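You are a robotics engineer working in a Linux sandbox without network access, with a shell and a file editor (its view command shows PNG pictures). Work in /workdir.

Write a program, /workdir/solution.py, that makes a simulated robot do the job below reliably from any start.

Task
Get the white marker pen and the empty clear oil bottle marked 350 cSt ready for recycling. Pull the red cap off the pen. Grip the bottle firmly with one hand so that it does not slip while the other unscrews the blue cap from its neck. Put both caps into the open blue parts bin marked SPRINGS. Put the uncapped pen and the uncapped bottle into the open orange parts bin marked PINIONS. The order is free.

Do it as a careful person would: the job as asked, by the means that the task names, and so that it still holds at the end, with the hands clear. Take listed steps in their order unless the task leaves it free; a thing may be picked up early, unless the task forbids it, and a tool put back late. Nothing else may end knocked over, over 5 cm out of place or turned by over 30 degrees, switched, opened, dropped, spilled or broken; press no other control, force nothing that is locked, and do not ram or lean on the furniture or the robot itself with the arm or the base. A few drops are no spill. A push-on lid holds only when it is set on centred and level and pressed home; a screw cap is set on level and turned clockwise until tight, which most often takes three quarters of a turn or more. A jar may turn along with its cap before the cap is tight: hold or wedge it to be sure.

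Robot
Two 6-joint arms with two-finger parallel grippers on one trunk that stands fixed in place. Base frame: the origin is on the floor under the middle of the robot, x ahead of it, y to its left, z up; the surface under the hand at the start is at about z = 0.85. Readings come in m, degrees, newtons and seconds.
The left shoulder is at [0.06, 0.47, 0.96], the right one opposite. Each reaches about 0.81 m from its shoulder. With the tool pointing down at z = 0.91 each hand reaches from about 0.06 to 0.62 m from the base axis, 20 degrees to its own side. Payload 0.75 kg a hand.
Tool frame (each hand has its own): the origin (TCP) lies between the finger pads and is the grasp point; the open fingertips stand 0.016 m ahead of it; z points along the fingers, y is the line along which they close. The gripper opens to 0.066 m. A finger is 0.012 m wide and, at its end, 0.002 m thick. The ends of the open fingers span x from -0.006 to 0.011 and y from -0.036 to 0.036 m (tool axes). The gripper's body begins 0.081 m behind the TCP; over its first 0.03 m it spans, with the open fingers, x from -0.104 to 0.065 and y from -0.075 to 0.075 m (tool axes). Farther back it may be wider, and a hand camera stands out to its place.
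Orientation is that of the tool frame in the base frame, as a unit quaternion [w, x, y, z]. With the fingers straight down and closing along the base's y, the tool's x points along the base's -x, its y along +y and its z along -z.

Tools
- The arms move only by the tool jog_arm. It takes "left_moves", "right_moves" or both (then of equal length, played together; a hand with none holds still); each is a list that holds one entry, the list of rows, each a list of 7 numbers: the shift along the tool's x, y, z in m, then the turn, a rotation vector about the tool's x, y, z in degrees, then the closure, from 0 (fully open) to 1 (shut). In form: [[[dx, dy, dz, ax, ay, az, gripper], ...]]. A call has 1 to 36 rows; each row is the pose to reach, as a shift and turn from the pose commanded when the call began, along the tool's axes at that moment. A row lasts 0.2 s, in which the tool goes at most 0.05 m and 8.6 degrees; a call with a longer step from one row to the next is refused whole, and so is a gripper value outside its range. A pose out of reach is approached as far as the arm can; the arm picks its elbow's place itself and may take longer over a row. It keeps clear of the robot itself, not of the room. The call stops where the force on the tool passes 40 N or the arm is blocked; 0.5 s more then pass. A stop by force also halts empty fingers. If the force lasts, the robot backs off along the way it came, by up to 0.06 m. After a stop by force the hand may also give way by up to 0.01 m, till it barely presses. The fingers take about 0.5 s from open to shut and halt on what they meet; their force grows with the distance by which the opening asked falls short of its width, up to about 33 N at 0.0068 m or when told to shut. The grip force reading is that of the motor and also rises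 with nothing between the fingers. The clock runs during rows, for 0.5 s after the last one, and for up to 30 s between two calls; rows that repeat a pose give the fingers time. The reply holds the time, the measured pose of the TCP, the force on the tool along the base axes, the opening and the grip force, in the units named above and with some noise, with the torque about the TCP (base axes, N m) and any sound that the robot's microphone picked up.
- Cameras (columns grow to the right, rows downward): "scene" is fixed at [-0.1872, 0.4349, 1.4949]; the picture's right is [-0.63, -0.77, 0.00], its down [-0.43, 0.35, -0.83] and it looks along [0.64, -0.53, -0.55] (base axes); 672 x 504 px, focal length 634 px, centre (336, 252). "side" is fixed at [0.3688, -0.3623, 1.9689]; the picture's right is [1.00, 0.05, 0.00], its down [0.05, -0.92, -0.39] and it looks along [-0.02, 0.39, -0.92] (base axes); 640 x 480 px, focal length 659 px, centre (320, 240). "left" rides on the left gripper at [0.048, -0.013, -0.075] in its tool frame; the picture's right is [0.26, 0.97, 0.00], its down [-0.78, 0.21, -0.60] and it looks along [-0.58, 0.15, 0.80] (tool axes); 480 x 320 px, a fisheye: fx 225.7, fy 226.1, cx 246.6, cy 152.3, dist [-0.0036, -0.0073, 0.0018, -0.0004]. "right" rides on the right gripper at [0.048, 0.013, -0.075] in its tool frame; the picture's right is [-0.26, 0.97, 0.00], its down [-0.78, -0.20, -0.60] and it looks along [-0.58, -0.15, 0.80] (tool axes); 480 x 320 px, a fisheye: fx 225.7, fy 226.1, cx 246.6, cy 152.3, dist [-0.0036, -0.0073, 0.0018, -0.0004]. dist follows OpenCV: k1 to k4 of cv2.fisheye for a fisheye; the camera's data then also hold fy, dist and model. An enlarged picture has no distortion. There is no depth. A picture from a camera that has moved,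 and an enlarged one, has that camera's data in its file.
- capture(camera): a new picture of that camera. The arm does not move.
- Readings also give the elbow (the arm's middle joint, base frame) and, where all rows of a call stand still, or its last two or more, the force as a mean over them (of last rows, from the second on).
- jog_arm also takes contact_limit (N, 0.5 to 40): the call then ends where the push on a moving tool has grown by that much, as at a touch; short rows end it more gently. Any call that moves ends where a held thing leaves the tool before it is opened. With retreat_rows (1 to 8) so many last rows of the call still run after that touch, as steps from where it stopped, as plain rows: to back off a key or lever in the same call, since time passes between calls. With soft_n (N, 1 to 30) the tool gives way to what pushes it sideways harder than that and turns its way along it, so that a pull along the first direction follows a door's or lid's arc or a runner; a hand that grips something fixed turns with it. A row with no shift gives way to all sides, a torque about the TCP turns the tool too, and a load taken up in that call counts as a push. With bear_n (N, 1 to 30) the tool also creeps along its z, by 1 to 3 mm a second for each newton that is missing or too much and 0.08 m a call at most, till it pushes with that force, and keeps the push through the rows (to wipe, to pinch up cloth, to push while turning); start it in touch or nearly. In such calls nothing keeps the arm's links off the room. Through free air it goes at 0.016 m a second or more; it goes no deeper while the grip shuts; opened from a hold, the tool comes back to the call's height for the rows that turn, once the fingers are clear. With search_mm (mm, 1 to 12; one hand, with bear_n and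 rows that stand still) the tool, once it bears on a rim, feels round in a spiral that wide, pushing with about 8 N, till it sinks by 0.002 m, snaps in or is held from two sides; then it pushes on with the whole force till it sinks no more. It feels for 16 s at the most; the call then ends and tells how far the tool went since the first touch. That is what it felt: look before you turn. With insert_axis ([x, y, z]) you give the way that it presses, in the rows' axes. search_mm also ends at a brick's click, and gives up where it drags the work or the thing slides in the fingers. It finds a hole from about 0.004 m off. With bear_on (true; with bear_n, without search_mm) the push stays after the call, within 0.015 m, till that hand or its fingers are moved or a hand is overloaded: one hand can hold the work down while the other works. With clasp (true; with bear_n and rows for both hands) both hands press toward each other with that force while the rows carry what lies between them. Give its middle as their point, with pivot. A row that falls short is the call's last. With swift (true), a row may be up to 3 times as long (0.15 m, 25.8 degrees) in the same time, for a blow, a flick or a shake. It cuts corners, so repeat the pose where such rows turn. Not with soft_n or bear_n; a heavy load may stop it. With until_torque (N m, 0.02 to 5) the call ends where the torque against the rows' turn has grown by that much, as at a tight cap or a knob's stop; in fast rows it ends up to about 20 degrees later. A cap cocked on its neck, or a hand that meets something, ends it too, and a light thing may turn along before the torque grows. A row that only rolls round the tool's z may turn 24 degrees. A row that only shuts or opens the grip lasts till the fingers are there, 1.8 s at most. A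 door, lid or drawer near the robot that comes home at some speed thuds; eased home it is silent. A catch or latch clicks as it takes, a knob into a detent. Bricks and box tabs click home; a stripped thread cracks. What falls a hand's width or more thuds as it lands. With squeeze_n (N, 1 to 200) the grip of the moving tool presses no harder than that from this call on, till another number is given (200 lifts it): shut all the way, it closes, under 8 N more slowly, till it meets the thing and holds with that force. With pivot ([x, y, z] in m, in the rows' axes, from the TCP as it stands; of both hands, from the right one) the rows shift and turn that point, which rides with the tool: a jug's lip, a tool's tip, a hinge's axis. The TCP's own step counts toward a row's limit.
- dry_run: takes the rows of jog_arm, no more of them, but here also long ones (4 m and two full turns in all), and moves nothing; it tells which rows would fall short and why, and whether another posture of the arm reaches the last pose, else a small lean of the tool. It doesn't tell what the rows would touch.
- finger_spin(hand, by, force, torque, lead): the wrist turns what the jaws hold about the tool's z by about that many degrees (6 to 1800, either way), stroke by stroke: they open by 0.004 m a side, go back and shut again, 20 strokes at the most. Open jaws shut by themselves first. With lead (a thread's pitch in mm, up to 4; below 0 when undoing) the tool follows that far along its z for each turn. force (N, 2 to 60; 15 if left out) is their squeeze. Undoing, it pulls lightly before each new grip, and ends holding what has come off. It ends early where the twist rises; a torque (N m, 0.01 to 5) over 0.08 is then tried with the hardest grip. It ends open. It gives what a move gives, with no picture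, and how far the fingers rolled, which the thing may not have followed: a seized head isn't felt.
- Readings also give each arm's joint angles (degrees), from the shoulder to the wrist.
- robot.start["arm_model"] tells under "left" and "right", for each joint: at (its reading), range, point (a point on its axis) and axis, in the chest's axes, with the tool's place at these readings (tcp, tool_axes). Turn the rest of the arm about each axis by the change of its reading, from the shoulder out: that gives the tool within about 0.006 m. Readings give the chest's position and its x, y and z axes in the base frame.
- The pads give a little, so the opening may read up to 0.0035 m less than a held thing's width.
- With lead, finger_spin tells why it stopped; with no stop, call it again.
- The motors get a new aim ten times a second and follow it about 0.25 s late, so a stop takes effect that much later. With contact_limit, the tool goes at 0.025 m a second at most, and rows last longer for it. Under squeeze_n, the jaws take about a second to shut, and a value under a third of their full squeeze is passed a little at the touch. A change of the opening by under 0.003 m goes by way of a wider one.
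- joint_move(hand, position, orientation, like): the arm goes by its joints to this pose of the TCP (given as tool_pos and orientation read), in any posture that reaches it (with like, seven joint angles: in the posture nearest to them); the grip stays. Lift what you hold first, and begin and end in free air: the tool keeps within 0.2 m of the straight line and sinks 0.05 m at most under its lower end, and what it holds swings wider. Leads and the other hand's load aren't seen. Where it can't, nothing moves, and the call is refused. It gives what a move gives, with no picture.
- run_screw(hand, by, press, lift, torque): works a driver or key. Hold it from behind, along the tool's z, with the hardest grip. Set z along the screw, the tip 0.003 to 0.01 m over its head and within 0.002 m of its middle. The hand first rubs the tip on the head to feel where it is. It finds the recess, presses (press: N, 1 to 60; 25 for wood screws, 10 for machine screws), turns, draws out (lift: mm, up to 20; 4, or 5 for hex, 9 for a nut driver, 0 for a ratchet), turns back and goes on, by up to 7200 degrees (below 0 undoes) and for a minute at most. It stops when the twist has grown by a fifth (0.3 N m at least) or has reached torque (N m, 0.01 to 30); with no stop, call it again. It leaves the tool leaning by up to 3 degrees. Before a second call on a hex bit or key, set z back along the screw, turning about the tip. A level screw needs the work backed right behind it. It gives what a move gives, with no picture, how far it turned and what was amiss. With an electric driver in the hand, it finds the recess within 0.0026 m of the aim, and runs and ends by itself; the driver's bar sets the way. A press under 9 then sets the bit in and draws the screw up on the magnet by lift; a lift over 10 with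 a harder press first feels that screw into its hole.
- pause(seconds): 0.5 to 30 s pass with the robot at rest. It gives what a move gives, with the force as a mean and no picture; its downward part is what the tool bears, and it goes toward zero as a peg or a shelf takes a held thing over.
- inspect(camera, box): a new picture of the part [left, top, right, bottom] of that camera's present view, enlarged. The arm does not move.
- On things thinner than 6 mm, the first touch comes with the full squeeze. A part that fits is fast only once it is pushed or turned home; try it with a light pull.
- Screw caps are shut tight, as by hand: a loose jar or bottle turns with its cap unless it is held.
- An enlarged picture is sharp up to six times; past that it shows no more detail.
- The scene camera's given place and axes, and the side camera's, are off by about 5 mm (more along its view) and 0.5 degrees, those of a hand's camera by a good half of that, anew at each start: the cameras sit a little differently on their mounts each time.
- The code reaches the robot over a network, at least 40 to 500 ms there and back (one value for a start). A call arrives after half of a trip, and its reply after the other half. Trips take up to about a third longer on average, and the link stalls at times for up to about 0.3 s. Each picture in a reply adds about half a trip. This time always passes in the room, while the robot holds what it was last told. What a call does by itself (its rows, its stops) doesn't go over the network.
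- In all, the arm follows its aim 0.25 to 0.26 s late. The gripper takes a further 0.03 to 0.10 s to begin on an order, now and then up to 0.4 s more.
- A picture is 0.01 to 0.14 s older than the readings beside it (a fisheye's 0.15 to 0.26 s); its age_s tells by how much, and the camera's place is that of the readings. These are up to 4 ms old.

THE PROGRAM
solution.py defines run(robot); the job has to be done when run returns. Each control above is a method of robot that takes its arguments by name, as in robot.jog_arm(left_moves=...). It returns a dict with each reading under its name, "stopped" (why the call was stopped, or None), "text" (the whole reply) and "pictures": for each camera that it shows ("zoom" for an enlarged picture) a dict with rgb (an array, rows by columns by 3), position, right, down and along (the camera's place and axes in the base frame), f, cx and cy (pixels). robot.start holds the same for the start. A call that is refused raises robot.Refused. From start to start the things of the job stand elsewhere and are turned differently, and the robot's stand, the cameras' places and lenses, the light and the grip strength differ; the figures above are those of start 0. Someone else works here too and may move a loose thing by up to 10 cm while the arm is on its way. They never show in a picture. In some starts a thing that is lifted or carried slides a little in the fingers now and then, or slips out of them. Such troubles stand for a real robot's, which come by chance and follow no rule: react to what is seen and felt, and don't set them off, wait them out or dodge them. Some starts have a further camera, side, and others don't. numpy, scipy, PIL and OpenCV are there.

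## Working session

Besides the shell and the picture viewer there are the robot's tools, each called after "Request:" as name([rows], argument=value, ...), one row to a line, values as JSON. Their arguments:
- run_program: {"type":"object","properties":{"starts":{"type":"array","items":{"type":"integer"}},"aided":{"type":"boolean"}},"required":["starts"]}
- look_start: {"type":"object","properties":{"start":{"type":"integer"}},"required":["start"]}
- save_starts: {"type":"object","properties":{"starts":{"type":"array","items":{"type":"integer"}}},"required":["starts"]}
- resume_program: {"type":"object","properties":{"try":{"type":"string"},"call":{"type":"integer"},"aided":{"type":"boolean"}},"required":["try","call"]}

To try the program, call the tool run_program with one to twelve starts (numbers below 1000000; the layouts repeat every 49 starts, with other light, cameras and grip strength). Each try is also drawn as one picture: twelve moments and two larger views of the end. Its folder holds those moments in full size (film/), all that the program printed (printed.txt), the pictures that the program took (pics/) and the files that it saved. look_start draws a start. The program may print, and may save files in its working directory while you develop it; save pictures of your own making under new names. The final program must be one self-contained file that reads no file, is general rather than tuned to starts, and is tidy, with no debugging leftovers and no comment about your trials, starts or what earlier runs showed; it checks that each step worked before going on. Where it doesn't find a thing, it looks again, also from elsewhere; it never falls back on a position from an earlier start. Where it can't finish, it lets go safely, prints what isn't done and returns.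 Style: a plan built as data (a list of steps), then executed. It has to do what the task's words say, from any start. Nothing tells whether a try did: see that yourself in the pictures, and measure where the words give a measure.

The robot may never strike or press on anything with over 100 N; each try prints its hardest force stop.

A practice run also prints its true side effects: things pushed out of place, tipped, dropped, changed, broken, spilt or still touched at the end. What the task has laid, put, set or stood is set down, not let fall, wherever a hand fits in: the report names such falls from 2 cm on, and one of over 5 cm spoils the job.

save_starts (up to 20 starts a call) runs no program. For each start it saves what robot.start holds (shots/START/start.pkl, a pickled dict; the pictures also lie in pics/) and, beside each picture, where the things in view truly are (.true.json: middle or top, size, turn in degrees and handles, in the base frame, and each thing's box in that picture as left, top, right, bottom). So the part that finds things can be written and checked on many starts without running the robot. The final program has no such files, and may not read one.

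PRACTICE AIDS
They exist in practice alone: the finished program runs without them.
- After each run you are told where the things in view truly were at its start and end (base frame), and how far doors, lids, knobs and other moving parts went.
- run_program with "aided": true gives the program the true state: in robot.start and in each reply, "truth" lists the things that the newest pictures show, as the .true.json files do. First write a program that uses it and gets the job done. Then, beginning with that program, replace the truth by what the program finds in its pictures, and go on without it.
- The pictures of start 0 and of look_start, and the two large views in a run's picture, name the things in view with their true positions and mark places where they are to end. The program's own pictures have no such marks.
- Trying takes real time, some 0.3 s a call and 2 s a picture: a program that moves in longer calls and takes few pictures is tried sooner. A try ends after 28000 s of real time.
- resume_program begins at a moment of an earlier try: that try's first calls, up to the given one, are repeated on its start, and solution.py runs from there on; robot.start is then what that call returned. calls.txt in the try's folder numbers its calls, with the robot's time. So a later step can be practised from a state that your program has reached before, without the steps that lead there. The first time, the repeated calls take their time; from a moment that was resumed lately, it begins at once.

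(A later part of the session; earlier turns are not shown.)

```bash
cd /workdir && sed -n 481,960p solution.py
```

```text
        """Where along each normal the colour ends, and whether it does so within reach."""
        steps = np.arange(-reach - 2.5, reach + 2.6, 0.5)
        track = pixels[:, None] + normals[:, None] * steps[:, None]
        if colour == "finger":
            tone = sample(self.grey, track)[..., None]
            inner, outer = tone[:, :-10, 0], tone[:, 10:, 0]
            fall = np.where((inner < 130) & (outer > 1.5 * inner + 35), (outer - inner) / 80, 0)
        elif colour == "contour":
            tone = sample(self.shade, track)
            fall = np.minimum(norm(tone[:, 7:-3] - tone[:, 3:-7]) / 0.2, 3)
        else:
            tone, mask = sample(self.chroma, track), sample(self.masks[colour], track)
            fall = (mask[:, 1:-9] + mask[:, 3:-7] - mask[:, 7:-3] - mask[:, 9:-1]) / 2
        middle = steps[5:-5]
        best = np.argmax(fall * (1 - 0.2 * (middle / reach) ** 2), axis=1)
        rows = np.arange(len(pixels))[:, None]
        slope = norm(tone[:, 2:] - tone[:, :-2])[rows, best[:, None] + np.arange(9)]
        slope = (slope - 0.4 * slope.max(axis=1, keepdims=True)).clip(0)
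        offset = middle[best] + slope @ np.arange(-2, 2.1, 0.5) / (slope.sum(axis=1) + 1e-9)
        return offset, fall[rows[:, 0], best] > 0.55

    def match(self, colour, pixels, normals, radius):
        """The shift within radius at which a border best encloses the colour.

        With it come its score and the share of the border that has the colour inside.
        """
        girth = max(1.2, 0.012 * norm(np.diff(pixels, axis=0)).sum())
        stride = max(1.0, radius / 12)
        grid = np.arange(-int(radius / stride), int(radius / stride) + 1) * stride
        shifts = np.array([s for s in itertools.product(grid, grid) if np.hypot(*s) <= radius])
        girth = max(girth, 0.7 * stride)
        places = shifts[:, None] + pixels
        inside = sample(self.masks[colour], places - girth * normals)
        outside = sample(self.masks[colour], places + 1.3 * girth * normals)
        score = inside.mean(axis=1) - 0.7 * outside.mean(axis=1)
        if colour == "contour":
            across, along = (norm(sample(self.shade, places + step) - sample(self.shade, places - step))
                             for step in (girth * normals, girth * normals[:, ::-1] * [1, -1]))
            inside *= outside * ((across - 1.5 * along) / 0.12).clip(0, 1)
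            score = 1.8 * inside.mean(axis=1) - 0.9
        best = np.argmax(score - 0.05 * norm(shifts) / max(radius, 1))
        return shifts[best], score[best], inside[best].mean()

    def ridge(self, middles, along, radius):
        """How plainly a white rod with these points on its axis stands out."""
        across = unit(np.cross(along, middles - self.eye.p))
        offsets = radius * np.linspace(-1.6, 1.6, 13)
        pixels = self.project(middles[:, None] + across[:, None] * offsets[:, None])
        tones = np.median(sample(self.rgb, pixels), axis=0)
        grey, core = tones.mean(axis=1), tones[4:9]
        white = core.mean(axis=1).max() > 0.85 * grey.max() and np.ptp(core.mean(axis=0)) < 0.25 * core.mean()
        return abs(np.diff(grey)).sum() / grey.max() if white else 0.0

    def blank(self, points):
        """Wipe the colours from the image of some points' hull."""
        hull = cv2.convexHull(self.project(points).round().astype(np.int32))
        for mask in self.masks.values():
            cv2.fillConvexPoly(mask, hull, 0)
            cv2.polylines(mask, [hull], True, 0, 7)

    def blobs(self, colour):
        """Centre and area of each region of a colour."""
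        _, _, stats, centres = cv2.connectedComponentsWithStats(self.masks[colour].astype(np.uint8))
        return [(c, s[4]) for c, s in zip(centres[1:], stats[1:]) if s[4] >= 8]


# ---------------------------------------------------------------- estimate

Match = namedtuple("Match", "shift score filled share colour")

JOINT_ERROR = np.array([1.2, 0.5, 0.5, 1.8, 3.0, 2.2]) * DEG
JOINT_DRIFT = np.array([0.2, 0.2, 0.2, 0.4, 0.4, 0.4]) * DEG


def spread(shift, angle):
    """Variances of a pose from its deviations in metres and degrees."""
    return np.diag(np.concatenate([np.ones(3) * shift, np.ones(3) * angle * DEG]) ** 2)


class World:
    """A Kalman filter over joint errors, camera mounts and the poses of the things."""

    def __init__(self, start):
        chest = np.array(start["chest position"])
        self.arms = {h: Arm(start["arm_model"][h], chest) for h in HANDS}
        self.things = make_things()
        self.cameras = [c for c in start["pictures"] if c not in HANDS]
        self.mounts = {}
        for h in HANDS:
            model = start["arm_model"][h]
            tool = Pose(np.array(model["tcp"]) + chest, axes(*np.array(model["tool_axes"])[[2, 0]]))
            self.mounts[h] = tool.inverse() @ picture_pose(start["pictures"][h])
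        priors = {h + " joints": np.diag(JOINT_ERROR ** 2) for h in HANDS}
        priors.update({h: spread(0.0025, 0.3) for h in HANDS})
        priors.update({c: spread(np.array([0.005, 0.005, 0.012]), 0.5) for c in self.cameras})
        self.priors, self.errors = dict(priors), {name: np.zeros(6) for name in priors}
        priors.update({name: spread(0.1, 10) for name in self.things})
        self.slots = {name: slice(6 * k, 6 * k + 6) for k, name in enumerate(priors)}
        self.P = np.zeros((6 * len(priors), 6 * len(priors)))
        for name, prior in priors.items():
            self.P[self.slots[name], self.slots[name]] = prior
        self.q, self.opening = {}, {}
        self.front, self.back, self.backgrounds = np.inf, -np.inf, []
        self.read(start)

    def read(self, reply):
        for h in HANDS:
            if h + "_tool_pos" in reply:
                w, x, y, z = reply[h + "_orientation"]
                self.set_tool(h, Pose(reply[h + "_tool_pos"], Rotation.from_quat([x, y, z, w]).as_matrix()))
                self.opening[h] = reply[h + "_gripper_width"]

    def set_tool(self, hand, pose):
        q = self.arms[hand].angles(pose)
        moved = min(1.0, abs(q - self.q.get(hand, q)).max() / (30 * DEG))
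        self.loosen(hand + " joints", np.diag(JOINT_DRIFT ** 2) * moved)
        self.q[hand] = q

    def loosen(self, name, variance):
        self.P[self.slots[name], self.slots[name]] += variance

    def doubt(self, share):
        """Trust what is known of the joints and cameras less, by a share of the first doubt."""
        for name, prior in self.priors.items():
            self.loosen(name, share * prior)

    def joints(self, hand):
        return self.q[hand] + self.errors[hand + " joints"]

    def tool(self, hand):
        return self.arms[hand].pose(self.joints(hand))

    def where(self, thing):
        return self.tool(thing.holder) @ thing.pose if thing.holder else thing.pose

    def known(self):
        return [thing for thing in self.things.values() if thing.pose is not None]

    def separate(self):
        """The things, but for caps that are still on."""
        return [t for t in self.things.values() if all(t is not u.cap for u in self.things.values())]

    def held(self, hand):
        return next((thing for thing in self.known() if thing.holder == hand), None)

    def bin_at(self, point):
        """The bin that a point lies in or over."""
        return next((b for b in self.known() if b.name in BINS
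                     and (abs(b.pose.local(point)[:2]) < BIN_HALF[:2]).all()), None)

    def floor(self, point):
        return TABLE + (BIN_FLOOR if self.bin_at(point) else 0.0)

    def survey_bench(self, views):
        """The bench is bare as far forward and back as the things stand.  All else in view is clutter."""
        self.backgrounds = [view for view in views if view.camera in self.cameras]
        for thing in self.known():
            points = thing.pose(thing.points())
            self.front, self.back = min(self.front, points[:, 0].min()), max(self.back, points[:, 0].max() + 0.025)
            for view in self.backgrounds:
                self.aim(view)
                view.blank(points)

    def put(self, thing, pose, variance, holder=None):
        """Start a thing's estimate anew; pose and variance are in the holder's axes."""
        slot = self.slots[thing.name]
        self.P[slot, :] = self.P[:, slot] = 0
        self.P[slot, slot] = variance
        thing.pose, thing.holder = pose, holder

    def let_go(self, thing, pose):
        """Note that a thing has come to rest below a pose: on end if it was steep enough, else on its side."""
        points, z = thing.points(), pose.R[:, 2]
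        width, _, length = np.ptp(points, axis=0)
        R = axes(z * Z if length * norm(z[:2]) < width * abs(z[2]) else z * (X + Y))
        rest = Pose([*pose.p[:2], self.floor(pose.p) - (points @ R[2]).min()], R)
        self.put(thing, rest, spread(np.array([0.006, 0.006, 0.003]), 5))

    def save(self):
        return ({name: e.copy() for name, e in self.errors.items()}, self.P.copy(),
                [(thing, thing.pose, thing.holder) for thing in self.things.values()])

    def restore(self, saved, step=None):
        """Go back to a saved state, changed by step."""
        errors, P, things = saved
        step = np.zeros(len(P)) if step is None else step
        self.errors = {name: e + step[self.slots[name]] for name, e in errors.items()}
        self.P = P.copy()
        for thing, pose, holder in things:
            d = step[self.slots[thing.name]]
            thing.pose = pose and Pose(pose.p + d[:3], turn(d[3:]) @ pose.R)
            thing.holder = holder

    def view(self, camera, picture):
        view = View(camera, picture)
        if camera in HANDS:
            self.set_tool(camera, view.given @ self.mounts[camera].inverse())
        self.aim(view)
        return view

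    def aim(self, view):
        camera, error = view.camera, self.errors[view.camera]
        base = self.tool(camera) @ self.mounts[camera] if camera in HANDS else view.given
        view.eye = base @ Pose(error[:3], turn(error[3:]))

    def sway(self, hand=None, name=None, pose=None):
        """How each unknown moves something that a hand carries, or that has a slot of its own."""
        twists = np.zeros((6, len(self.P)))
        if hand:
            _, points, spins = self.arms[hand].chain(self.joints(hand))
            twists[:, self.slots[hand + " joints"]] = np.hstack([np.cross(points, spins), spins]).T
        if name:
            twists[:, self.slots[name]] = pose.twists()
        return twists

    def jacobian(self, view, hand, thing, points, normals):
        """Pixels along the normals per unit of each unknown, for points of a hand or a thing."""
        R = self.tool(hand).R if hand else np.eye(3)
        twists = self.sway(hand, thing.name, Pose(self.where(thing).p, R)) if thing else self.sway(hand)
        twists -= self.sway(view.camera if view.camera in HANDS else None, view.camera, view.eye)
        g = view.gradient(points, normals)
        return np.hstack([g, np.cross(points, g)]) @ twists

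    def deviation(self, H):
        return np.sqrt(np.linalg.eigvalsh(H @ self.P @ H.T)[-1])

    def screens(self, view, but=None, margin=0.001):
        """(solid, pose, margin) of all that may hide something from a camera."""
        found = []
        for h in HANDS:
            solids = hand_solids(h, self.tool(h), self.opening[h])
            if h == view.camera:
                found += [(s, pose, 0.001) for s, pose in solids[:-1]]
            else:
                tip = self.tool(h).p
                H = self.jacobian(view, h, None, np.array([tip, tip]), np.eye(2))
                doubt = min(0.03, 2 * self.deviation(H) / view.scale(tip)) if view.shows(tip) else 0.02
                found += [(s, pose, 0.002 + doubt) for s, pose in solids]
                found += [(s, pose, 0.015 + doubt) for s, pose in link_solids(self.arms[h], self.joints(h))]
        for thing in self.known():
            pose = self.where(thing)
            if thing is not but and not thing.lost:
                found += [(s, pose @ place, margin) for s, place in thing.solids()]
            elif thing is but and thing.seat:
                found.append((thing.own_solids[0], pose, 0.0))
        return found

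    @staticmethod
    def in_sight(view, points, screens):
        seen = view.shows(points)
        for solid, pose, margin in screens:
            seen &= ~solid.hides(pose.local(view.eye.p), pose.local(points), margin)
        return seen

    def borders(self, view, thing, pose, screens):
        """Colour, border points, normals and share in sight of each patch of a thing.

        Colour tells nothing in front of a bin of that colour.  What lies in it is told by its contour.
        White stands out from a bin, though not from the bench.
        """
        inside = None if thing.holder else self.bin_at(pose.p)
        white = [Patch("white", rings(*thing.pale, count=32))] if thing.pale and inside else []
        for colour, points, band in white + thing.patches():
            points = pose(points)
            end_on = abs(unit(points.mean(axis=0) - view.eye.p) @ pose.R[:, 2]) > 0.82
            if not view.shows(points).any() or band and end_on:
                continue
            points, normals = view.outline(points, band)
            seen = self.in_sight(view, points, screens)
            backdrop = self.things.get(colour + " bin", thing)
            if backdrop is not thing and backdrop.pose and not band:
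                if backdrop is inside:
                    colour = "contour"
                else:
                    beyond = backdrop.pose.local(points + unit(points - view.eye.p))
                    seen &= ~BIN_HULL.hides(backdrop.pose.local(view.eye.p), beyond, 0.004)
            share = seen.mean()
            if thing.name in BINS:
                seen &= BIN_LABELS.distance(pose.local(points)) > 0
            if seen.mean() > 0.6 or colour != "contour" and (seen.mean() > 0.25 or seen.sum() > 20):
                yield colour, points[seen], normals[seen], share

    def finger_borders(self, view):
        hand = view.camera
        tool = self.tool(hand)
        for solid, pose in hand_solids(hand, tool, self.opening[hand])[:2]:
            points, normals = view.outline(pose(solid.points))
            near_tip = tool.local(points)[:, 2] > TIP - 0.035
            yield "finger", points[near_tip], normals[near_tip], 1.0

    def search(self, view, thing, screens):
        """Match a thing's image near where it is expected."""
        pose = self.where(thing)
        borders = list(self.borders(view, thing, pose, screens))
        if not borders:
            return Match(None, 0.0, 0.0, 0.0, None)
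        colour = borders[0][0]
        points, normals = (np.vstack([b[k] for b in borders if b[0] == colour]) for k in (1, 2))
        H = self.jacobian(view, thing.holder, thing, np.tile(points.mean(axis=0), (2, 1)), np.eye(2))
        radius = 3 + 3.3 * self.deviation(H)
        return Match(*view.match(colour, view.project(points), normals, min(radius, 120)),
                     max(b[3] for b in borders), colour)

    def observe(self, view, things=None):
        """Fit the estimate to a picture.  Gives the things seen, and those plainly not there."""
        self.aim(view)
        starts, plain = {}, set()
        for thing in things or [t for t in self.known() if not t.lost]:
            match = self.search(view, thing, self.screens(view, thing))
            if match.score > 0.38:
                starts[thing] = match.shift
            if match.share > 0.6 and match.colour != "contour" and (match.score > 0.38 or match.filled < 0.75):
                plain.add(thing)
        saved = self.save()
        while True:
            support, surprise = self.fit(view, starts, saved, fingers=not things)
            worst = min(support, key=support.get, default=None)
            if worst and support[worst] > 0.5 and max(surprise.values()) > 30:
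                worst = max(surprise, key=surprise.get)
                plain.add(worst)
            elif not worst or support[worst] > 0.5:
                break
            del starts[worst]
        return set(starts), {t for t in plain - set(starts)
                             if self.search(view, t, self.screens(view, t, 0.006)).share > 0.4}

    def fit(self, view, starts, saved, fingers):
        """Iterated update from the edges of the things in starts.

        Gives for each the share of its border that lies on an edge, and how
        much its own measurements strained the estimate.
        """
        self.restore(saved)
        self.aim(view)
        prior, step = np.linalg.inv(saved[1]), np.zeros(len(self.P))
        fingers &= view.camera in HANDS and not self.held(view.camera) and self.opening[view.camera] > 0.02
        support, blocks = {}, {}
        for k, reach in enumerate((6, 5, 4, 3, 2, 2)):
            for thing in list(starts) + [None] * fingers:
                borders = (self.borders(view, thing, self.where(thing), self.screens(view, thing))
                           if thing else self.finger_borders(view))
                A, b, hits = np.zeros_like(prior), np.zeros(len(step)), []
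                for colour, points, normals, share in borders:
                    shift = starts[thing] if thing and k == 0 else np.zeros(2)
                    scale = view.scale(points.mean(axis=0))
                    span = reach * max(1.0, scale / 1500)
                    offset, found = view.edges(colour, view.project(points) + shift, normals, span)
                    noise = 0.4 + 0.0002 * scale
                    hits.append(found & (abs(offset) < 3 * noise))
                    weight = found / (1 + (offset / max(1.5 * noise, 0.4 * span)) ** 2)
                    weight *= min(1.0, 14 * share / len(points)) / noise ** 2
                    H = self.jacobian(view, thing.holder if thing else view.camera, thing, points, normals)
                    target = offset + normals @ shift + H @ step
                    # All edges of a patch may lie a little inward or outward together.
                    W = np.diag(weight) - np.outer(weight, weight) / (weight.sum() + 1 / (0.6 * noise) ** 2)
                    A += H.T @ W @ H
                    b += H.T @ W @ target
                blocks[thing] = A, b
                if thing:
                    support[thing] = np.concatenate(hits).mean() if hits else 0.0
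            information = prior + sum(A for A, _ in blocks.values())
            pull = sum((b for _, b in blocks.values()), np.zeros(len(step)))
            step = np.linalg.solve(information, pull)
            self.restore(saved, step)
            self.aim(view)
        self.P = np.linalg.inv(information)
        self.P = (self.P + self.P.T) / 2
        surprise = {}
        for thing in starts:
            A, b = blocks[thing]
            change = step - np.linalg.solve(information - A, pull - b)
            surprise[thing] = change @ (information - A) @ change
        return support, surprise


# ----------------------------------------------------------------- finding

BENCH_LOW, BENCH_HIGH = np.array([0.15, -0.55]), np.array([0.68, 0.6])
RESTING = spread(np.array([0.007, 0.007, 0.0007]), np.array([0.3, 0.3, 7]))
GRIPPED = spread(np.array([0.002, 0.0003, 0.002]), np.array([0.7, 3, 0.7]))


def resting_guesses(world, view, thing, last):
    """Resting poses that put the thing's chief patch on a region of its colour, or in a bin of it."""
    patch, points = thing.patches()[0], thing.points()
    middle, screens = patch.points.mean(axis=0), world.screens(view, thing)
    regions, backdrop = view.blobs(patch.colour), world.things.get(patch.colour + " bin", thing)
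    if backdrop is not thing and not backdrop.lost and view.shows(backdrop.pose.p):
        inside = backdrop.pose(box((-0.017, 0.017), (-0.045, -0.015, 0.015, 0.045), [-0.012]))
        regions += [(pixel, None) for pixel in view.project(inside)]
    for pixel, area in regions:
        for R in thing.rests():
            height = (R @ middle)[2] - (points @ R[2]).min()
            floor = TABLE if thing.name in BINS else world.floor(view.at_height(pixel, TABLE + height))
            pose = Pose(view.at_height(pixel, floor + height) - R @ middle, R)
            if not ((BENCH_LOW < pose.p[:2]) & (pose.p[:2] < BENCH_HIGH)).all():
                continue
            corners = view.project(pose(patch.points)).astype(np.float32)
            if not area or 0.15 < area / (cv2.contourArea(cv2.convexHull(corners)) + 1) < 2.5:
                world.put(thing, pose, RESTING * (6 if thing.name in BINS else 1))
                match = world.search(view, thing, screens)
                if match.score > 0.38:
                    spot = view.at_height(view.project(pose(middle)) + match.shift, floor + height)
                    thing.pose = pose.shifted(spot - pose(middle))
                    yield match.score + 0.2 * match.share - unlikelihood(world, thing, last), thing.pose


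def gripped_guesses(world, view, thing, last):
    """Poses to which a held thing may have slid or swivelled between the fingers."""
    slides = np.linspace(-0.35, 0.35, 9) * np.ptp(thing.points()[:, 2])
    for angle, slide in itertools.product(range(-60, 61, 15), slides):
        pose = Pose(R=turn(Y * angle * DEG)) @ last @ Pose(Z * slide)
        world.put(thing, pose, 3 * GRIPPED, thing.holder)
        match = world.search(view, thing, world.screens(view, thing))
        if match.score > 0.38:
            yield match.score + 0.2 * match.share - 0.002 * abs(angle) - 3 * abs(slide), pose


def paleness(world, view, thing):
    """From -1 to 1: how plainly a picture shows the thing's white part; 0 if it can't tell."""
    if not thing.pale:
        return 0.0
    (radius, low), (_, high) = thing.pale
    pose = world.where(thing)
    middles = pose(np.outer(np.linspace(low, high, 16)[1:-1], Z))
    near = middles + 1.1 * radius * unit(np.cross(pose.R[:, 2], np.cross(view.eye.p - middles, pose.R[:, 2])))
    middles = middles[world.in_sight(view, near, world.screens(view, thing))]
    return min(view.ridge(middles, pose.R[:, 2], radius) / 0.3 - 1, 1) if len(middles) > 3 else 0.0


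def evidence(world, views, thing):
    """Above 0 as far as the pictures show the thing where it is taken to be."""
    total, weight = 0.0, 0.6
    for view in views:
        world.aim(view)
        match = world.search(view, thing, world.screens(view, thing))
        share = match.share * min(view.scale(world.where(thing).p) / 600, 2)
        total += share * (match.score + 0.15 * paleness(world, view, thing) - 0.45)
        weight += share
    return total / weight


def unlikelihood(world, thing, last):
    """What speaks against a resting thing's new place: a long way, an overlap, or clutter there."""
    pose, patch = thing.pose, thing.patches()[0]
    total = 0.8 * max(0, norm(pose.p - last.p) - 0.12) if last else 0.0
    if thing.name in BINS:
        return total
    total += 0.15 * (thing.stowed and not world.bin_at(pose.p))
    for neighbour in [t for t in world.known() if t is not thing and not (t.holder or t.lost)]:
        if neighbour.name in BINS:
            outside = (abs(neighbour.pose.local(pose(thing.points()))[:, :2]) - BIN_HALF[:2]).max(axis=1)
            total += 0.3 * (outside.min() < -0.008 and outside.max() > 0.002)
        else:
            total += 0.3 * (thing.body().gap(pose, neighbour.body(), neighbour.pose) < -DEEP)
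    middle = pose(patch.points.mean(axis=0))
    inner = middle + np.outer([0.2, 0.5, 0.8], pose(patch.points) - middle).reshape(-1, 3)
    if last and middle[2] < TABLE + 0.03:
        for view in world.backgrounds:
            world.aim(view)
            if view.shows(middle):
                total += min(0.3, sample(view.masks[patch.colour], view.project(inner)).mean())
    return total


def find(world, views, thing):
    """Place a thing where the pictures, all of this moment, show it best.

    Tells whether they show it.  If they don't, the estimate stays as it was.
    """
    saved, last, holder = world.save(), thing.pose, thing.holder
    outcomes = [(evidence(world, views, thing) + 0.03, saved)] if last else []
    guesses, tried = [(0.4, last, None)] if last else [], []
    for view in views:
        world.restore(saved)
        world.aim(view)
        if holder in (None, view.camera):
            source = gripped_guesses if holder else resting_guesses
            guesses += [(score, pose, view) for score, pose in source(world, view, thing, last)]
    near = (0.004, 10 * DEG) if holder else (0.025, 50 * DEG)
```

```bash
cd /workdir && sed -n 961,1420p solution.py
```

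```text
    for _, pose, first in sorted(guesses, key=lambda entry: -entry[0]):
        if len(tried) == 10 or any(np.less(pose.apart(earlier), near).all() for earlier in tried):
            continue
        tried.append(pose)
        world.restore(saved)
        world.put(thing, pose, 3 * GRIPPED if holder else RESTING, holder)
        if any([world.observe(view, [thing])[0] for view in sorted(views, key=lambda v: v is not first)]):
            against = 0.03 if holder else unlikelihood(world, thing, last)
            outcomes.append((evidence(world, views, thing) - against, world.save()))
    score, state = max(outcomes, key=lambda entry: entry[0], default=(0, saved))
    world.restore(state if score > 0.07 else saved)
    return score > 0.07


# ---------------------------------------------------------------- planning

STANDOFF = 0.06
PULL = 0.04
RELEASE = 0.009
SHORT_FALL, LONGEST_FALL = 0.015, 0.038
STROKE = 170 * DEG
PARK = np.array([-20, -10, 90, 0, 90, 0]) * DEG
RANDOM = np.random.default_rng(0)


class Room:
    """What one hand, with its load, has to keep clear of."""

    def __init__(self, world, hand, opening=None, alone=False, but=None):
        self.hand, self.arm, self.back = hand, world.arms[hand], world.back
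        self.body = hand_body(hand, round(1000 * (opening or world.opening[hand])))
        self.load = world.held(hand)
        self.things, self.contents = [], []
        self.allowance = 0.007 if self.load and self.load.seat else 0.0  # Long things may touch what is in a bin.
        self.outposts = [t.pose.p[:2] for t in world.known() if not t.holder and t.pose.p[0] > world.back - 0.02]
        for t in world.known():
            if t not in (self.load, but) and not (alone and t.holder):
                binned = not t.holder and t.name not in BINS and world.bin_at(t.pose.p)
                (self.contents if binned else self.things).append((t.body(), world.where(t)))
        self.limbs = [] if alone else Room.limbs_of(world, other(hand), world.joints(other(hand)))

    @staticmethod
    def limbs_of(world, hand, q):
        arm = world.arms[hand]
        return ([(hand_body(hand, round(1000 * world.opening[hand])), arm.pose(q))]
                + [(LINK_BODY, pose) for _, pose in link_solids(arm, q)])

    def height(self, points):
        """Clearance of the bench, which is taken to rise behind its bare front and the things."""
        behind = points[:, 0] - self.back
        for spot in self.outposts:
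            behind = np.minimum(behind, norm(points[:, :2] - spot) - 0.06)
        return (points[:, 2] - TABLE - (1.2 * behind).clip(0, 0.25)).min()

    def movers(self, q):
        tool = self.arm.pose(q)
        load = [(self.load.body(), tool @ self.load.pose)] if self.load else []
        return [(self.body, tool), (LINK_BODY, link_solids(self.arm, q)[1][1])] + load

    @staticmethod
    def between(movers, obstacles, gap=ROOMY):
        for (body, pose), obstacle in itertools.product(movers, obstacles):
            if gap > -DEEP:
                gap = body.gap(pose, *obstacle, gap)
        return gap

    def gap_to(self, q):
        return self.between(self.movers(q), self.limbs)

    def gap(self, q, low=False):
        """The least clearance in a posture.  With low, fingertips and load may reach the bench."""
        movers = self.movers(q)
        clouds = [pose(body.points) for body, pose in movers]
        if low:
            clouds = [clouds[0][self.body.points[:, 2] < -0.02]]
        gap = self.between(movers, self.things + self.limbs, min(ROOMY, self.height(np.vstack(clouds))))
        return min(gap, self.allowance + 2 * self.between(movers, self.contents, ROOMY))

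    def rate(self, poses, wanted, least=0.002, low=True):
        """Below 0 if the poses can't be taken in turn, else up to 1.5 for clearance and slack."""
        qs = [self.arm.angles(pose) for pose in poses]
        slack = min(self.arm.slack(q) for q in qs)
        if slack < 0 or abs(np.diff(qs, axis=0)).max() > 100 * DEG:
            return -3 + min(slack, 0)
        gap = ROOMY
        for q in qs:
            gap = min(gap, self.gap(q, low))
            if gap < least:
                return max(-3, 40 * (gap - least) - 0.5)
        return np.sqrt(min((gap - least) / (wanted - least), 1)) + 0.5 * np.sqrt(min(slack / (15 * DEG), 1))


def optimise(score, ranges, tries=250):
    """The best (score, result) of a function, by random search and refinement."""
    low, high = np.array(ranges, float).T
    pool = [(*score(*x), x) for x in RANDOM.uniform(low, high, (tries, len(low)))]
    for width, keep in ((0.15, 8), (0.1, 6), (0.07, 4), (0.04, 3), (0.02, 2)):
        pool = sorted(pool, key=lambda entry: -entry[0])[:keep]
        near = np.repeat([entry[2] for entry in pool], 64 // keep, axis=0)
        near = (near + width * (high - low) * RANDOM.normal(size=near.shape)).clip(low, high)
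        pool += [(*score(*x), x) for x in near]
    return max(pool, key=lambda entry: entry[0])[:2]


# A way to hold a round thing: ranges of the place along its axis, of the fingers' slant toward
# that axis (degrees) and of the side (above 0: the hand's wide back faces the cap), how far
# the fingertips reach past the axis, the thing's width there, and the jaws' opening on the way.
Hold = namedtuple("Hold", "along slant side depth width opening")
HOLDS = {
    "pen": {"cap": Hold((0.052, 0.06), (-48, -2), (-1, 1), 0.012, 2 * PEN_RADIUS, 0.033),
            "body": Hold((-0.022, -0.004), (0, 38), (-1, 1), 0.011, 2 * PEN_RADIUS, 0.033)},
    "bottle": {"body": Hold((0.012, 0.014), (-6, -4.5), (1, 1), 0.011, 2 * BOTTLE_RADIUS, 0.0626),
               "cap": Hold((0.05, 0.05), (-90, -90), (1, 1), 0.008, 0.026, 0.052)}}
LOOSE_HOLDS = {
    "pen": Hold((-0.02, 0.005), (-35, 35), (-1, 1), 0.011, 2 * PEN_RADIUS, 0.033),
    "bottle": Hold((-0.02, 0.012), (-35, 35), (-1, 1), 0.011, 2 * BOTTLE_RADIUS, 0.0626),
    "red cap": Hold((-0.006, 0.006), (-90, 90), (-1, 1), 0.012, 2 * PEN_RADIUS, 0.033),
    "blue cap": Hold((0, 0), (-90, 90), (-1, 1), 0.008, 0.026, 0.052)}


def grip(hold, along, slant, side, around):
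    """The tool's pose in the thing's frame."""
    inward = heading(around)
    z = np.cos(slant * DEG) * inward + np.sin(slant * DEG) * Z
    y = np.copysign(1, side) * np.cross(Z, inward)
    return Pose(Z * along - z * (TIP - hold.depth), axes(z, np.cross(y, z)))


def backed(pose, distance):
    return pose @ Pose(-Z * distance)


def fingertips(opening):
    return box((-0.0012, 0.0085), (-opening / 2 - 0.002, opening / 2 + 0.002), [TIP])


def lying(tool):
    """Axes that lay a thing along x with the tool, given in the thing's frame, above it."""
    return np.column_stack([Z, -Y, X]) @ axes(Z, -tool.R[:, 2] + 1e-6 * X).T


def swung(yaw, pitch, lean):
    return turn(Z * yaw) @ turn(Y * pitch * DEG) @ turn(X * lean * DEG)


def settled(world, thing, tool, opening):
    """A grasp in the base frame, drawn back as far as its fingertips need to clear the bench."""
    lack = world.floor(world.where(thing).p) + 0.001 - tool(fingertips(opening))[:, 2].min()
    return backed(tool, max(0, lack) / max(-tool.R[2, 2], 0.2))


def hovering(room, tool, thing):
    """A pose over the given one with the whole hand higher than a thing, if it isn't so already."""
    rise = thing.pose(thing.points())[:, 2].max() + 0.015 - tool(room.body.points)[:, 2].min()
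    above = tool.shifted(Z * rise)
    return above if rise > 0.02 and room.rate([above, tool], 0.02, -DEEP) > 0 else None


def plan_pick(world, hand, thing, hold):
    """Score and grip with which a hand lifts a resting thing."""
    pose, room = world.where(thing), Room(world, hand, hold.opening, alone=True, but=thing)

    def score(along, slant, side, around):
        inner = grip(hold, along, slant, side, around)
        tool = settled(world, thing, pose @ inner, hold.opening)
        depth = hold.depth - norm(tool.p - pose(inner.p))
        if depth < 0.003 or tool.R[2, 2] > 0:
            return -4 + tool.R[2, 2] * -0.5, inner
        way = [tool, backed(tool, 0.025), backed(tool, STANDOFF), tool.shifted(Z * 0.03)]
        rating = room.rate(way, 0.02, 0.001)
        return rating + (rating > 0) * 150 * min(depth, 0.008), inner

    return optimise(score, [hold.along, hold.slant, hold.side, (-np.pi, np.pi)], 400)


def plan_meeting(world, thing, cap_hand, hold):
    """Score, the holder's pose, and the grip with which the free hand takes the other part."""
    first, second = thing.holder, other(thing.holder)
    screwed, held = thing.name == "bottle", thing.pose.inverse()
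    rooms = {first: Room(world, first, alone=True),
             second: Room(world, second, hold.opening, alone=True)}
    axial = abs(hold.slant[0]) == 90
    base = np.arctan2(held.R[1, 2], held.R[0, 2])

    def score(x, y, z, yaw, pitch, lean, along, slant, side, around):
        inner = grip(hold, along, slant, side, base + around)
        pose = Pose([x, y, z], swung(yaw, pitch, lean) @ lying(held if abs(held.R[2, 2]) < 0.9 else inner))
        tools = {first: [pose @ held], second: [backed(pose @ inner, STANDOFF), pose @ inner]}
        if screwed:
            tools[cap_hand] += [tools[cap_hand][-1] @ Pose(R=turn(-Z * STROKE * k / 4)) for k in range(1, 5)]
        for h in HANDS:
            tools[h].append(tools[h][-1].shifted(pose.R[:, 2] * (PULL if h == cap_hand else -PULL)))
        qs = [(world.arms[h], world.arms[h].angles(p)) for h in HANDS for p in tools[h]]
        slack = min(arm.slack(q) for arm, q in qs)
        if slack < 0:
            return -4 + slack, None
        apart = min(rooms[first].body.gap(a, rooms[second].body, b, 0.03)
                    for a, b in itertools.product(tools[first][:-1], tools[second][:-1]))
        if apart < 0.004:
            return -3.5 + 5 * apart, None
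        rating = min(rooms[h].rate(tools[h], 0.03, 0.008, low=False) for h in HANDS)
        bend = min(min(q[2] for _, q in qs) / (75 * DEG), 1)
        bonus = np.sqrt(apart / 0.03) + bend - 2 * (z - TABLE) - 2 * abs(x - (world.front + world.back) / 2)
        return rating + (rating > 0) * max(bonus, 0), (tools[first][0], inner)

    across = -np.pi / 2 if cap_hand == "right" else np.pi / 2
    turns = (-np.pi, np.pi) if axial or abs(held.R[2, 2]) > 0.9 else (-1.2, 1.2)
    return optimise(score, [(world.front + 0.05, world.back - 0.06), (-0.2, 0.2), (TABLE + 0.04, TABLE + 0.2),
                            (across - 0.8, across + 0.8), (-70, -20) if screwed else (-20, 20), (-45, 45),
                            hold.along, hold.slant, hold.side, turns], 500)


def plan_release(world, thing, target):
    """Score and pose at which the holder lets go of a thing: in a bin, or with none on the bench.

    In a bin the pose is given in the bin's frame.
    """
    hand, held, points = thing.holder, thing.pose.inverse(), thing.points()
    opening, long = world.opening[hand] + RELEASE, thing.seat > 0
    room = Room(world, hand, opening, alone=True)
    if abs(held.R[2, 2]) > 0.75 and not long:
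        level = axes(-np.sign(held.R[2, 2]) * Z).T
    elif thing.name == "bottle" and not target:
        level = np.eye(3)
    else:
        level = lying(held)
    if target:
        base, ranges = target.pose, [(-0.035, 0.035), (-0.012, 0.012) if long else (-0.05, 0.05)]
    else:
        base, ranges = Pose(), [(world.front + 0.04, world.back - 0.04), (-0.3, 0.3)]

    def liking(pose):
        """The pen goes along a side of its bin to leave room; the bench's middle suits both hands."""
        if not target:
            return -2 * abs(pose.p[1])
        return 25 * min(abs(pose.p[0]), 0.028) - abs(pose.R[0, 2]) if thing.name == "pen" else 0

    def score(x, y, lift, yaw, pitch, lean):
        if target and long:
            yaw = np.copysign(np.pi / 2, yaw) + 0.2 * (abs(yaw) - np.pi / 2)
        pose = base @ Pose([x, y, 0], swung(yaw, pitch, lean) @ level)
        lowest = min(pose(points)[:, 2].min(), (pose @ held)(fingertips(opening))[:, 2].min())
        pose = pose.shifted(Z * (world.floor(pose.p) + lift - lowest))
        fall = pose.p[2] - world.floor(pose.p) + (points @ level[2]).min()
        if fall > LONGEST_FALL or world.bin_at(pose.p) is not target:
            return -4 - fall, None
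        tool = pose @ held
        rating = room.rate([tool, tool.shifted(Z * 0.025), tool.shifted(Z * STANDOFF)], 0.012 if target else 0.03)
        inner = base.inverse() @ pose
        gentle = 1 - 25 * fall - 200 * max(fall - SHORT_FALL, 0)
        return rating + (rating > 0) * max(gentle + liking(inner) + 6, 0), inner

    tall = np.ptp(points @ level[2]) > 0.05
    pitch, lean = (1, 1) if tall else (8, 35) if long else (30, 35)
    lifts = (0.001, 0.002) if tall else (0.002, 0.024)
    return optimise(score, [*ranges, lifts, (-np.pi, np.pi), (-pitch, pitch), (-lean, lean)], 500)


def plan_look(world, hand, spot, distance):
    """Score and pose from which a hand's camera looks steeply down at a spot, past its fingers."""
    room = Room(world, hand, None if world.held(hand) else OPEN, alone=True)

    def score(yaw, pitch, lean):
        R = swung(yaw, pitch, lean) @ turn(X * np.pi)
        tool = Pose(spot - distance * R[:, 2], R @ turn(-X * 15 * DEG)) @ world.mounts[hand].inverse()
        rating = room.rate([tool, tool], ROOMY, 0.03, low=False)
        return rating - (rating > 0) * 6 * R[2, 2], tool

    return optimise(score, [(-np.pi, np.pi), (-40, 40), (-40, 40)], 150)


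def sweep(arm, a, b, straight):
    """Postures in small steps from a to b; with straight, the fingers keep to a line."""
    start, end = arm.pose(a).p, arm.pose(b).p
    shares = np.linspace(0, 1, int(max(norm(b - a) / (7 * DEG), norm(end - start) / 0.015)) + 2)[1:]
    qs = [a + t * (b - a) for t in shares]
    if straight:
        qs = [arm.angles(Pose(start + t * (end - start), arm.pose(q).R)) for t, q in zip(shares, qs)]
    return qs


def plan_route(room, start, goal):
    """Legs, each a list of postures, that lead clear of everything from start to goal."""
    arm = room.arm
    ends = [(q, room.gap(q)) for q in (start, goal)]
    slack = min(0, arm.slack(start), arm.slack(goal)) - 3 * DEG

    def leg(a, b, margin):
        for straight in (True, False):
            qs = sweep(arm, a, b, straight)
            if min(map(arm.slack, qs)) > slack and abs(np.diff([a] + qs, axis=0)).max() < 20 * DEG:
                needs = [min([margin] + [gap - 0.002 + 0.05 * norm(q - end) for end, gap in ends]) for q in qs]
                order = RANDOM.permutation(len(qs))
                return qs if all(room.gap(qs[k]) >= needs[k] for k in order) else None
        return None

    def raised(q, angle):
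        return [q - np.array([0, angle, 0, 0, 0, 0]) * DEG] if angle else []

    lifts = sorted(itertools.product((0, 7, 14, 24), repeat=2), key=sum)
    for margin in (0.03, 0.015):
        detours = [raised(start, a) + raised(goal, b) for a, b in lifts]
        detours += [raised(start, RANDOM.choice((0, 10)))
                    + raised((start + goal) / 2 + RANDOM.normal(size=6) * [0.3, 0.2, 0.3, 0.5, 0.4, 0.7], 15)
                    + raised(goal, RANDOM.choice((0, 10))) for _ in range(60)]
        for vias in detours:
            stops = [start] + vias + [goal]
            legs = list(itertools.takewhile(bool, (leg(a, b, margin) for a, b in zip(stops, stops[1:]))))
            if len(legs) == len(vias) + 1:
                return legs
    return None


# ------------------------------------------------------------------ motion

FRICTION = np.array([0.17, 0.8, 0.45, 0.17, 0.17, 0.18]) * DEG


class Lag:
    """How far each joint of an arm trails its command: by its sag, plus or minus its friction."""

    def __init__(self):
        self.sag, self.friction = np.zeros(6), FRICTION.copy()
        self.P = np.array([np.diag([DEG, 0.4 * f]) ** 2 for f in FRICTION])

    def learn(self, lag, ways, moved):
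        """Update from the lag after a move that each joint ended in a way of -1, 1 or none."""
        self.P[:, 0, 0] += (0.3 * DEG) ** 2 * min(1, moved / (30 * DEG))
        for j in np.flatnonzero(ways):
            h = np.array([1, ways[j]])
            variance = h @ self.P[j] @ h + (0.2 * DEG) ** 2
            gain = self.P[j] @ h / variance
            miss = lag[j] - self.sag[j] - ways[j] * self.friction[j]
            step = gain * np.clip(miss, -2.5 * np.sqrt(variance), 2.5 * np.sqrt(variance))
            self.sag[j] += step[0]
            self.friction[j] = max(self.friction[j] + step[1], 0.05 * DEG)
            self.P[j] -= variance * np.outer(gain, gain)


class Pilot:
    """Moves the arms to postures of the estimate, making up for their sag and friction."""

    def __init__(self, robot, world):
        self.robot, self.world = robot, world
        self.aims = {h: world.q[h].copy() for h in HANDS}
        self.lags = {h: Lag() for h in HANDS}
        self.closure = {h: 1 - min(world.opening[h] / OPEN, 1) for h in HANDS}
        self.heard = ""

    def call(self, name, **arguments):
        try:
            reply = getattr(self.robot, name)(**arguments)
        except self.robot.Refused as refusal:
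            raise Trouble(f"{name} was refused: {refusal}") from None
        self.world.read(reply)
        self.heard += str(reply.get("heard", ""))
        return reply

    def follow(self, hand, legs):
        """Go through the postures of each leg, easing in and out of it."""
        world, arm, lag = self.world, self.world.arms[hand], self.lags[hand]
        start, rows = world.q[hand], [self.aims[hand]]
        q, offset = world.joints(hand), lag.sag - world.errors[hand + " joints"]
        preload = self.aims[hand] - start - lag.sag
        for leg in legs:
            knots = [rows[-1]]
            for goal in leg:
                preload = (preload + 8 * (goal - q)).clip(-lag.friction, lag.friction)
                knots.append(goal + offset + preload)
                q = goal
            poses = [arm.pose(knot) for knot in knots]
            steps = [max(np.array(a.apart(b)) / (0.04, 7.5 * DEG)) + 1e-6 for a, b in zip(poses, poses[1:])]
            ends = np.cumsum([0] + steps)
            count = int(ends[-1] + 2.99)
            speed = np.minimum(np.arange(1, count + 1), np.arange(count, 0, -1)).clip(0, 3)
            marks = np.cumsum(speed) / speed.sum() * ends[-1]
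            rows += list(np.column_stack([np.interp(marks, ends, column) for column in np.transpose(knots)]))
        driven = (abs(preload) == lag.friction) & (abs(q - world.joints(hand)) > 0.15 * DEG)
        self.jog({hand: rows[1:]})
        lag.learn(self.aims[hand] - world.q[hand], np.sign(preload) * driven, abs(world.q[hand] - start).max())

    def jog(self, rows):
        """Send commanded postures, given for one or both hands, with the present closures."""
        count = max(map(len, rows.values()))
        for first in range(0, count, 22):
            moves, aims = {}, {}
            for hand, qs in rows.items():
                arm = self.world.arms[hand]
                part = (qs + qs[-1:] * count)[first:min(first + 22, count)]
                steps = [arm.pose(self.aims[hand]).inverse() @ arm.pose(q) for q in part]
                moves[hand + "_moves"] = [[[*s.p.tolist(), *(turn_of(s.R) / DEG).tolist(), self.closure[hand]]
                                           for s in steps]]
                aims[hand] = part[-1]
            stopped = self.call("jog_arm", **moves)["stopped"]
            if stopped:
                self.aims.update({hand: self.world.q[hand].copy() for hand in rows})
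                raise Trouble(f"a move was stopped: {stopped}")
            self.aims.update(aims)

    def line(self, hand, pose):
        arm = self.world.arms[hand]
        start = self.world.tool(hand)
        shares = np.linspace(0, 1, int(start.apart(pose)[0] / 0.008) + 2)[1:]
        qs = [arm.angles(start.toward(pose, share)) for share in shares]
        if abs(np.diff([self.world.joints(hand)] + qs, axis=0)).max() > 40 * DEG or arm.slack(qs[-1]) < -15 * DEG:
            raise Trouble(f"the {hand} arm can't go straight to its aim")
        return qs

    def glide(self, hand, pose, tolerance=0.01, tries=3):
        """Go straight to a pose, and correct till the tool is that near to it."""
        for _ in range(tries):
            self.follow(hand, [self.line(hand, pose)])
            distance, angle = self.world.tool(hand).apart(pose)
            if distance < tolerance and angle < 8 * tolerance + DEG:
                return

    def travel(self, hand, goal, opening=None):
        """Go through free air to a posture."""
        route = plan_route(Room(self.world, hand, opening), self.world.joints(hand), goal)
        if route is None:
            raise Trouble(f"no clear way for the {hand} hand")
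        if opening:
            self.closure[hand] = 1 - opening / OPEN
        self.follow(hand, route)

    def shove(self, shifts, roll=0.0):
        """Shift the commands, and roll them about the fingers, wherever the hands have got to."""
        count = int(max(3, abs(roll) / (8 * DEG) + 1, max(map(norm, shifts.values())) / 0.01 + 1))
        rows = {}
        for hand, shift in shifts.items():
            arm = self.world.arms[hand]
            start = arm.pose(self.aims[hand])
            rows[hand] = [arm.angles(start.shifted(t * shift) @ Pose(R=turn(Z * t * roll)))
                          for t in np.linspace(0, 1, count + 1)[1:]]
        self.jog(rows)

    def jaws(self, hand, opening):
        self.closure[hand] = float(np.clip(1 - opening / OPEN, 0, 1))
        self.jog({hand: [self.aims[hand]] * 3})


# ----------------------------------------------------------------- the job

LOOKOUTS = [np.array([0.42, y, TABLE]) for y in (0.14, -0.14, 0.42, -0.42)]


class Missing(Trouble):
    """A thing has been searched for everywhere in vain."""


class Job:
    """The robot's actions.  Each checks its result and raises Trouble if that is amiss."""

    def __init__(self, robot):
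        self.world = World(robot.start)
        self.pilot = Pilot(robot, self.world)
        views = [self.world.view(camera, picture) for camera, picture in robot.start["pictures"].items()]
        for view in views:
            self.world.observe(view)
        self.seek(views)
```

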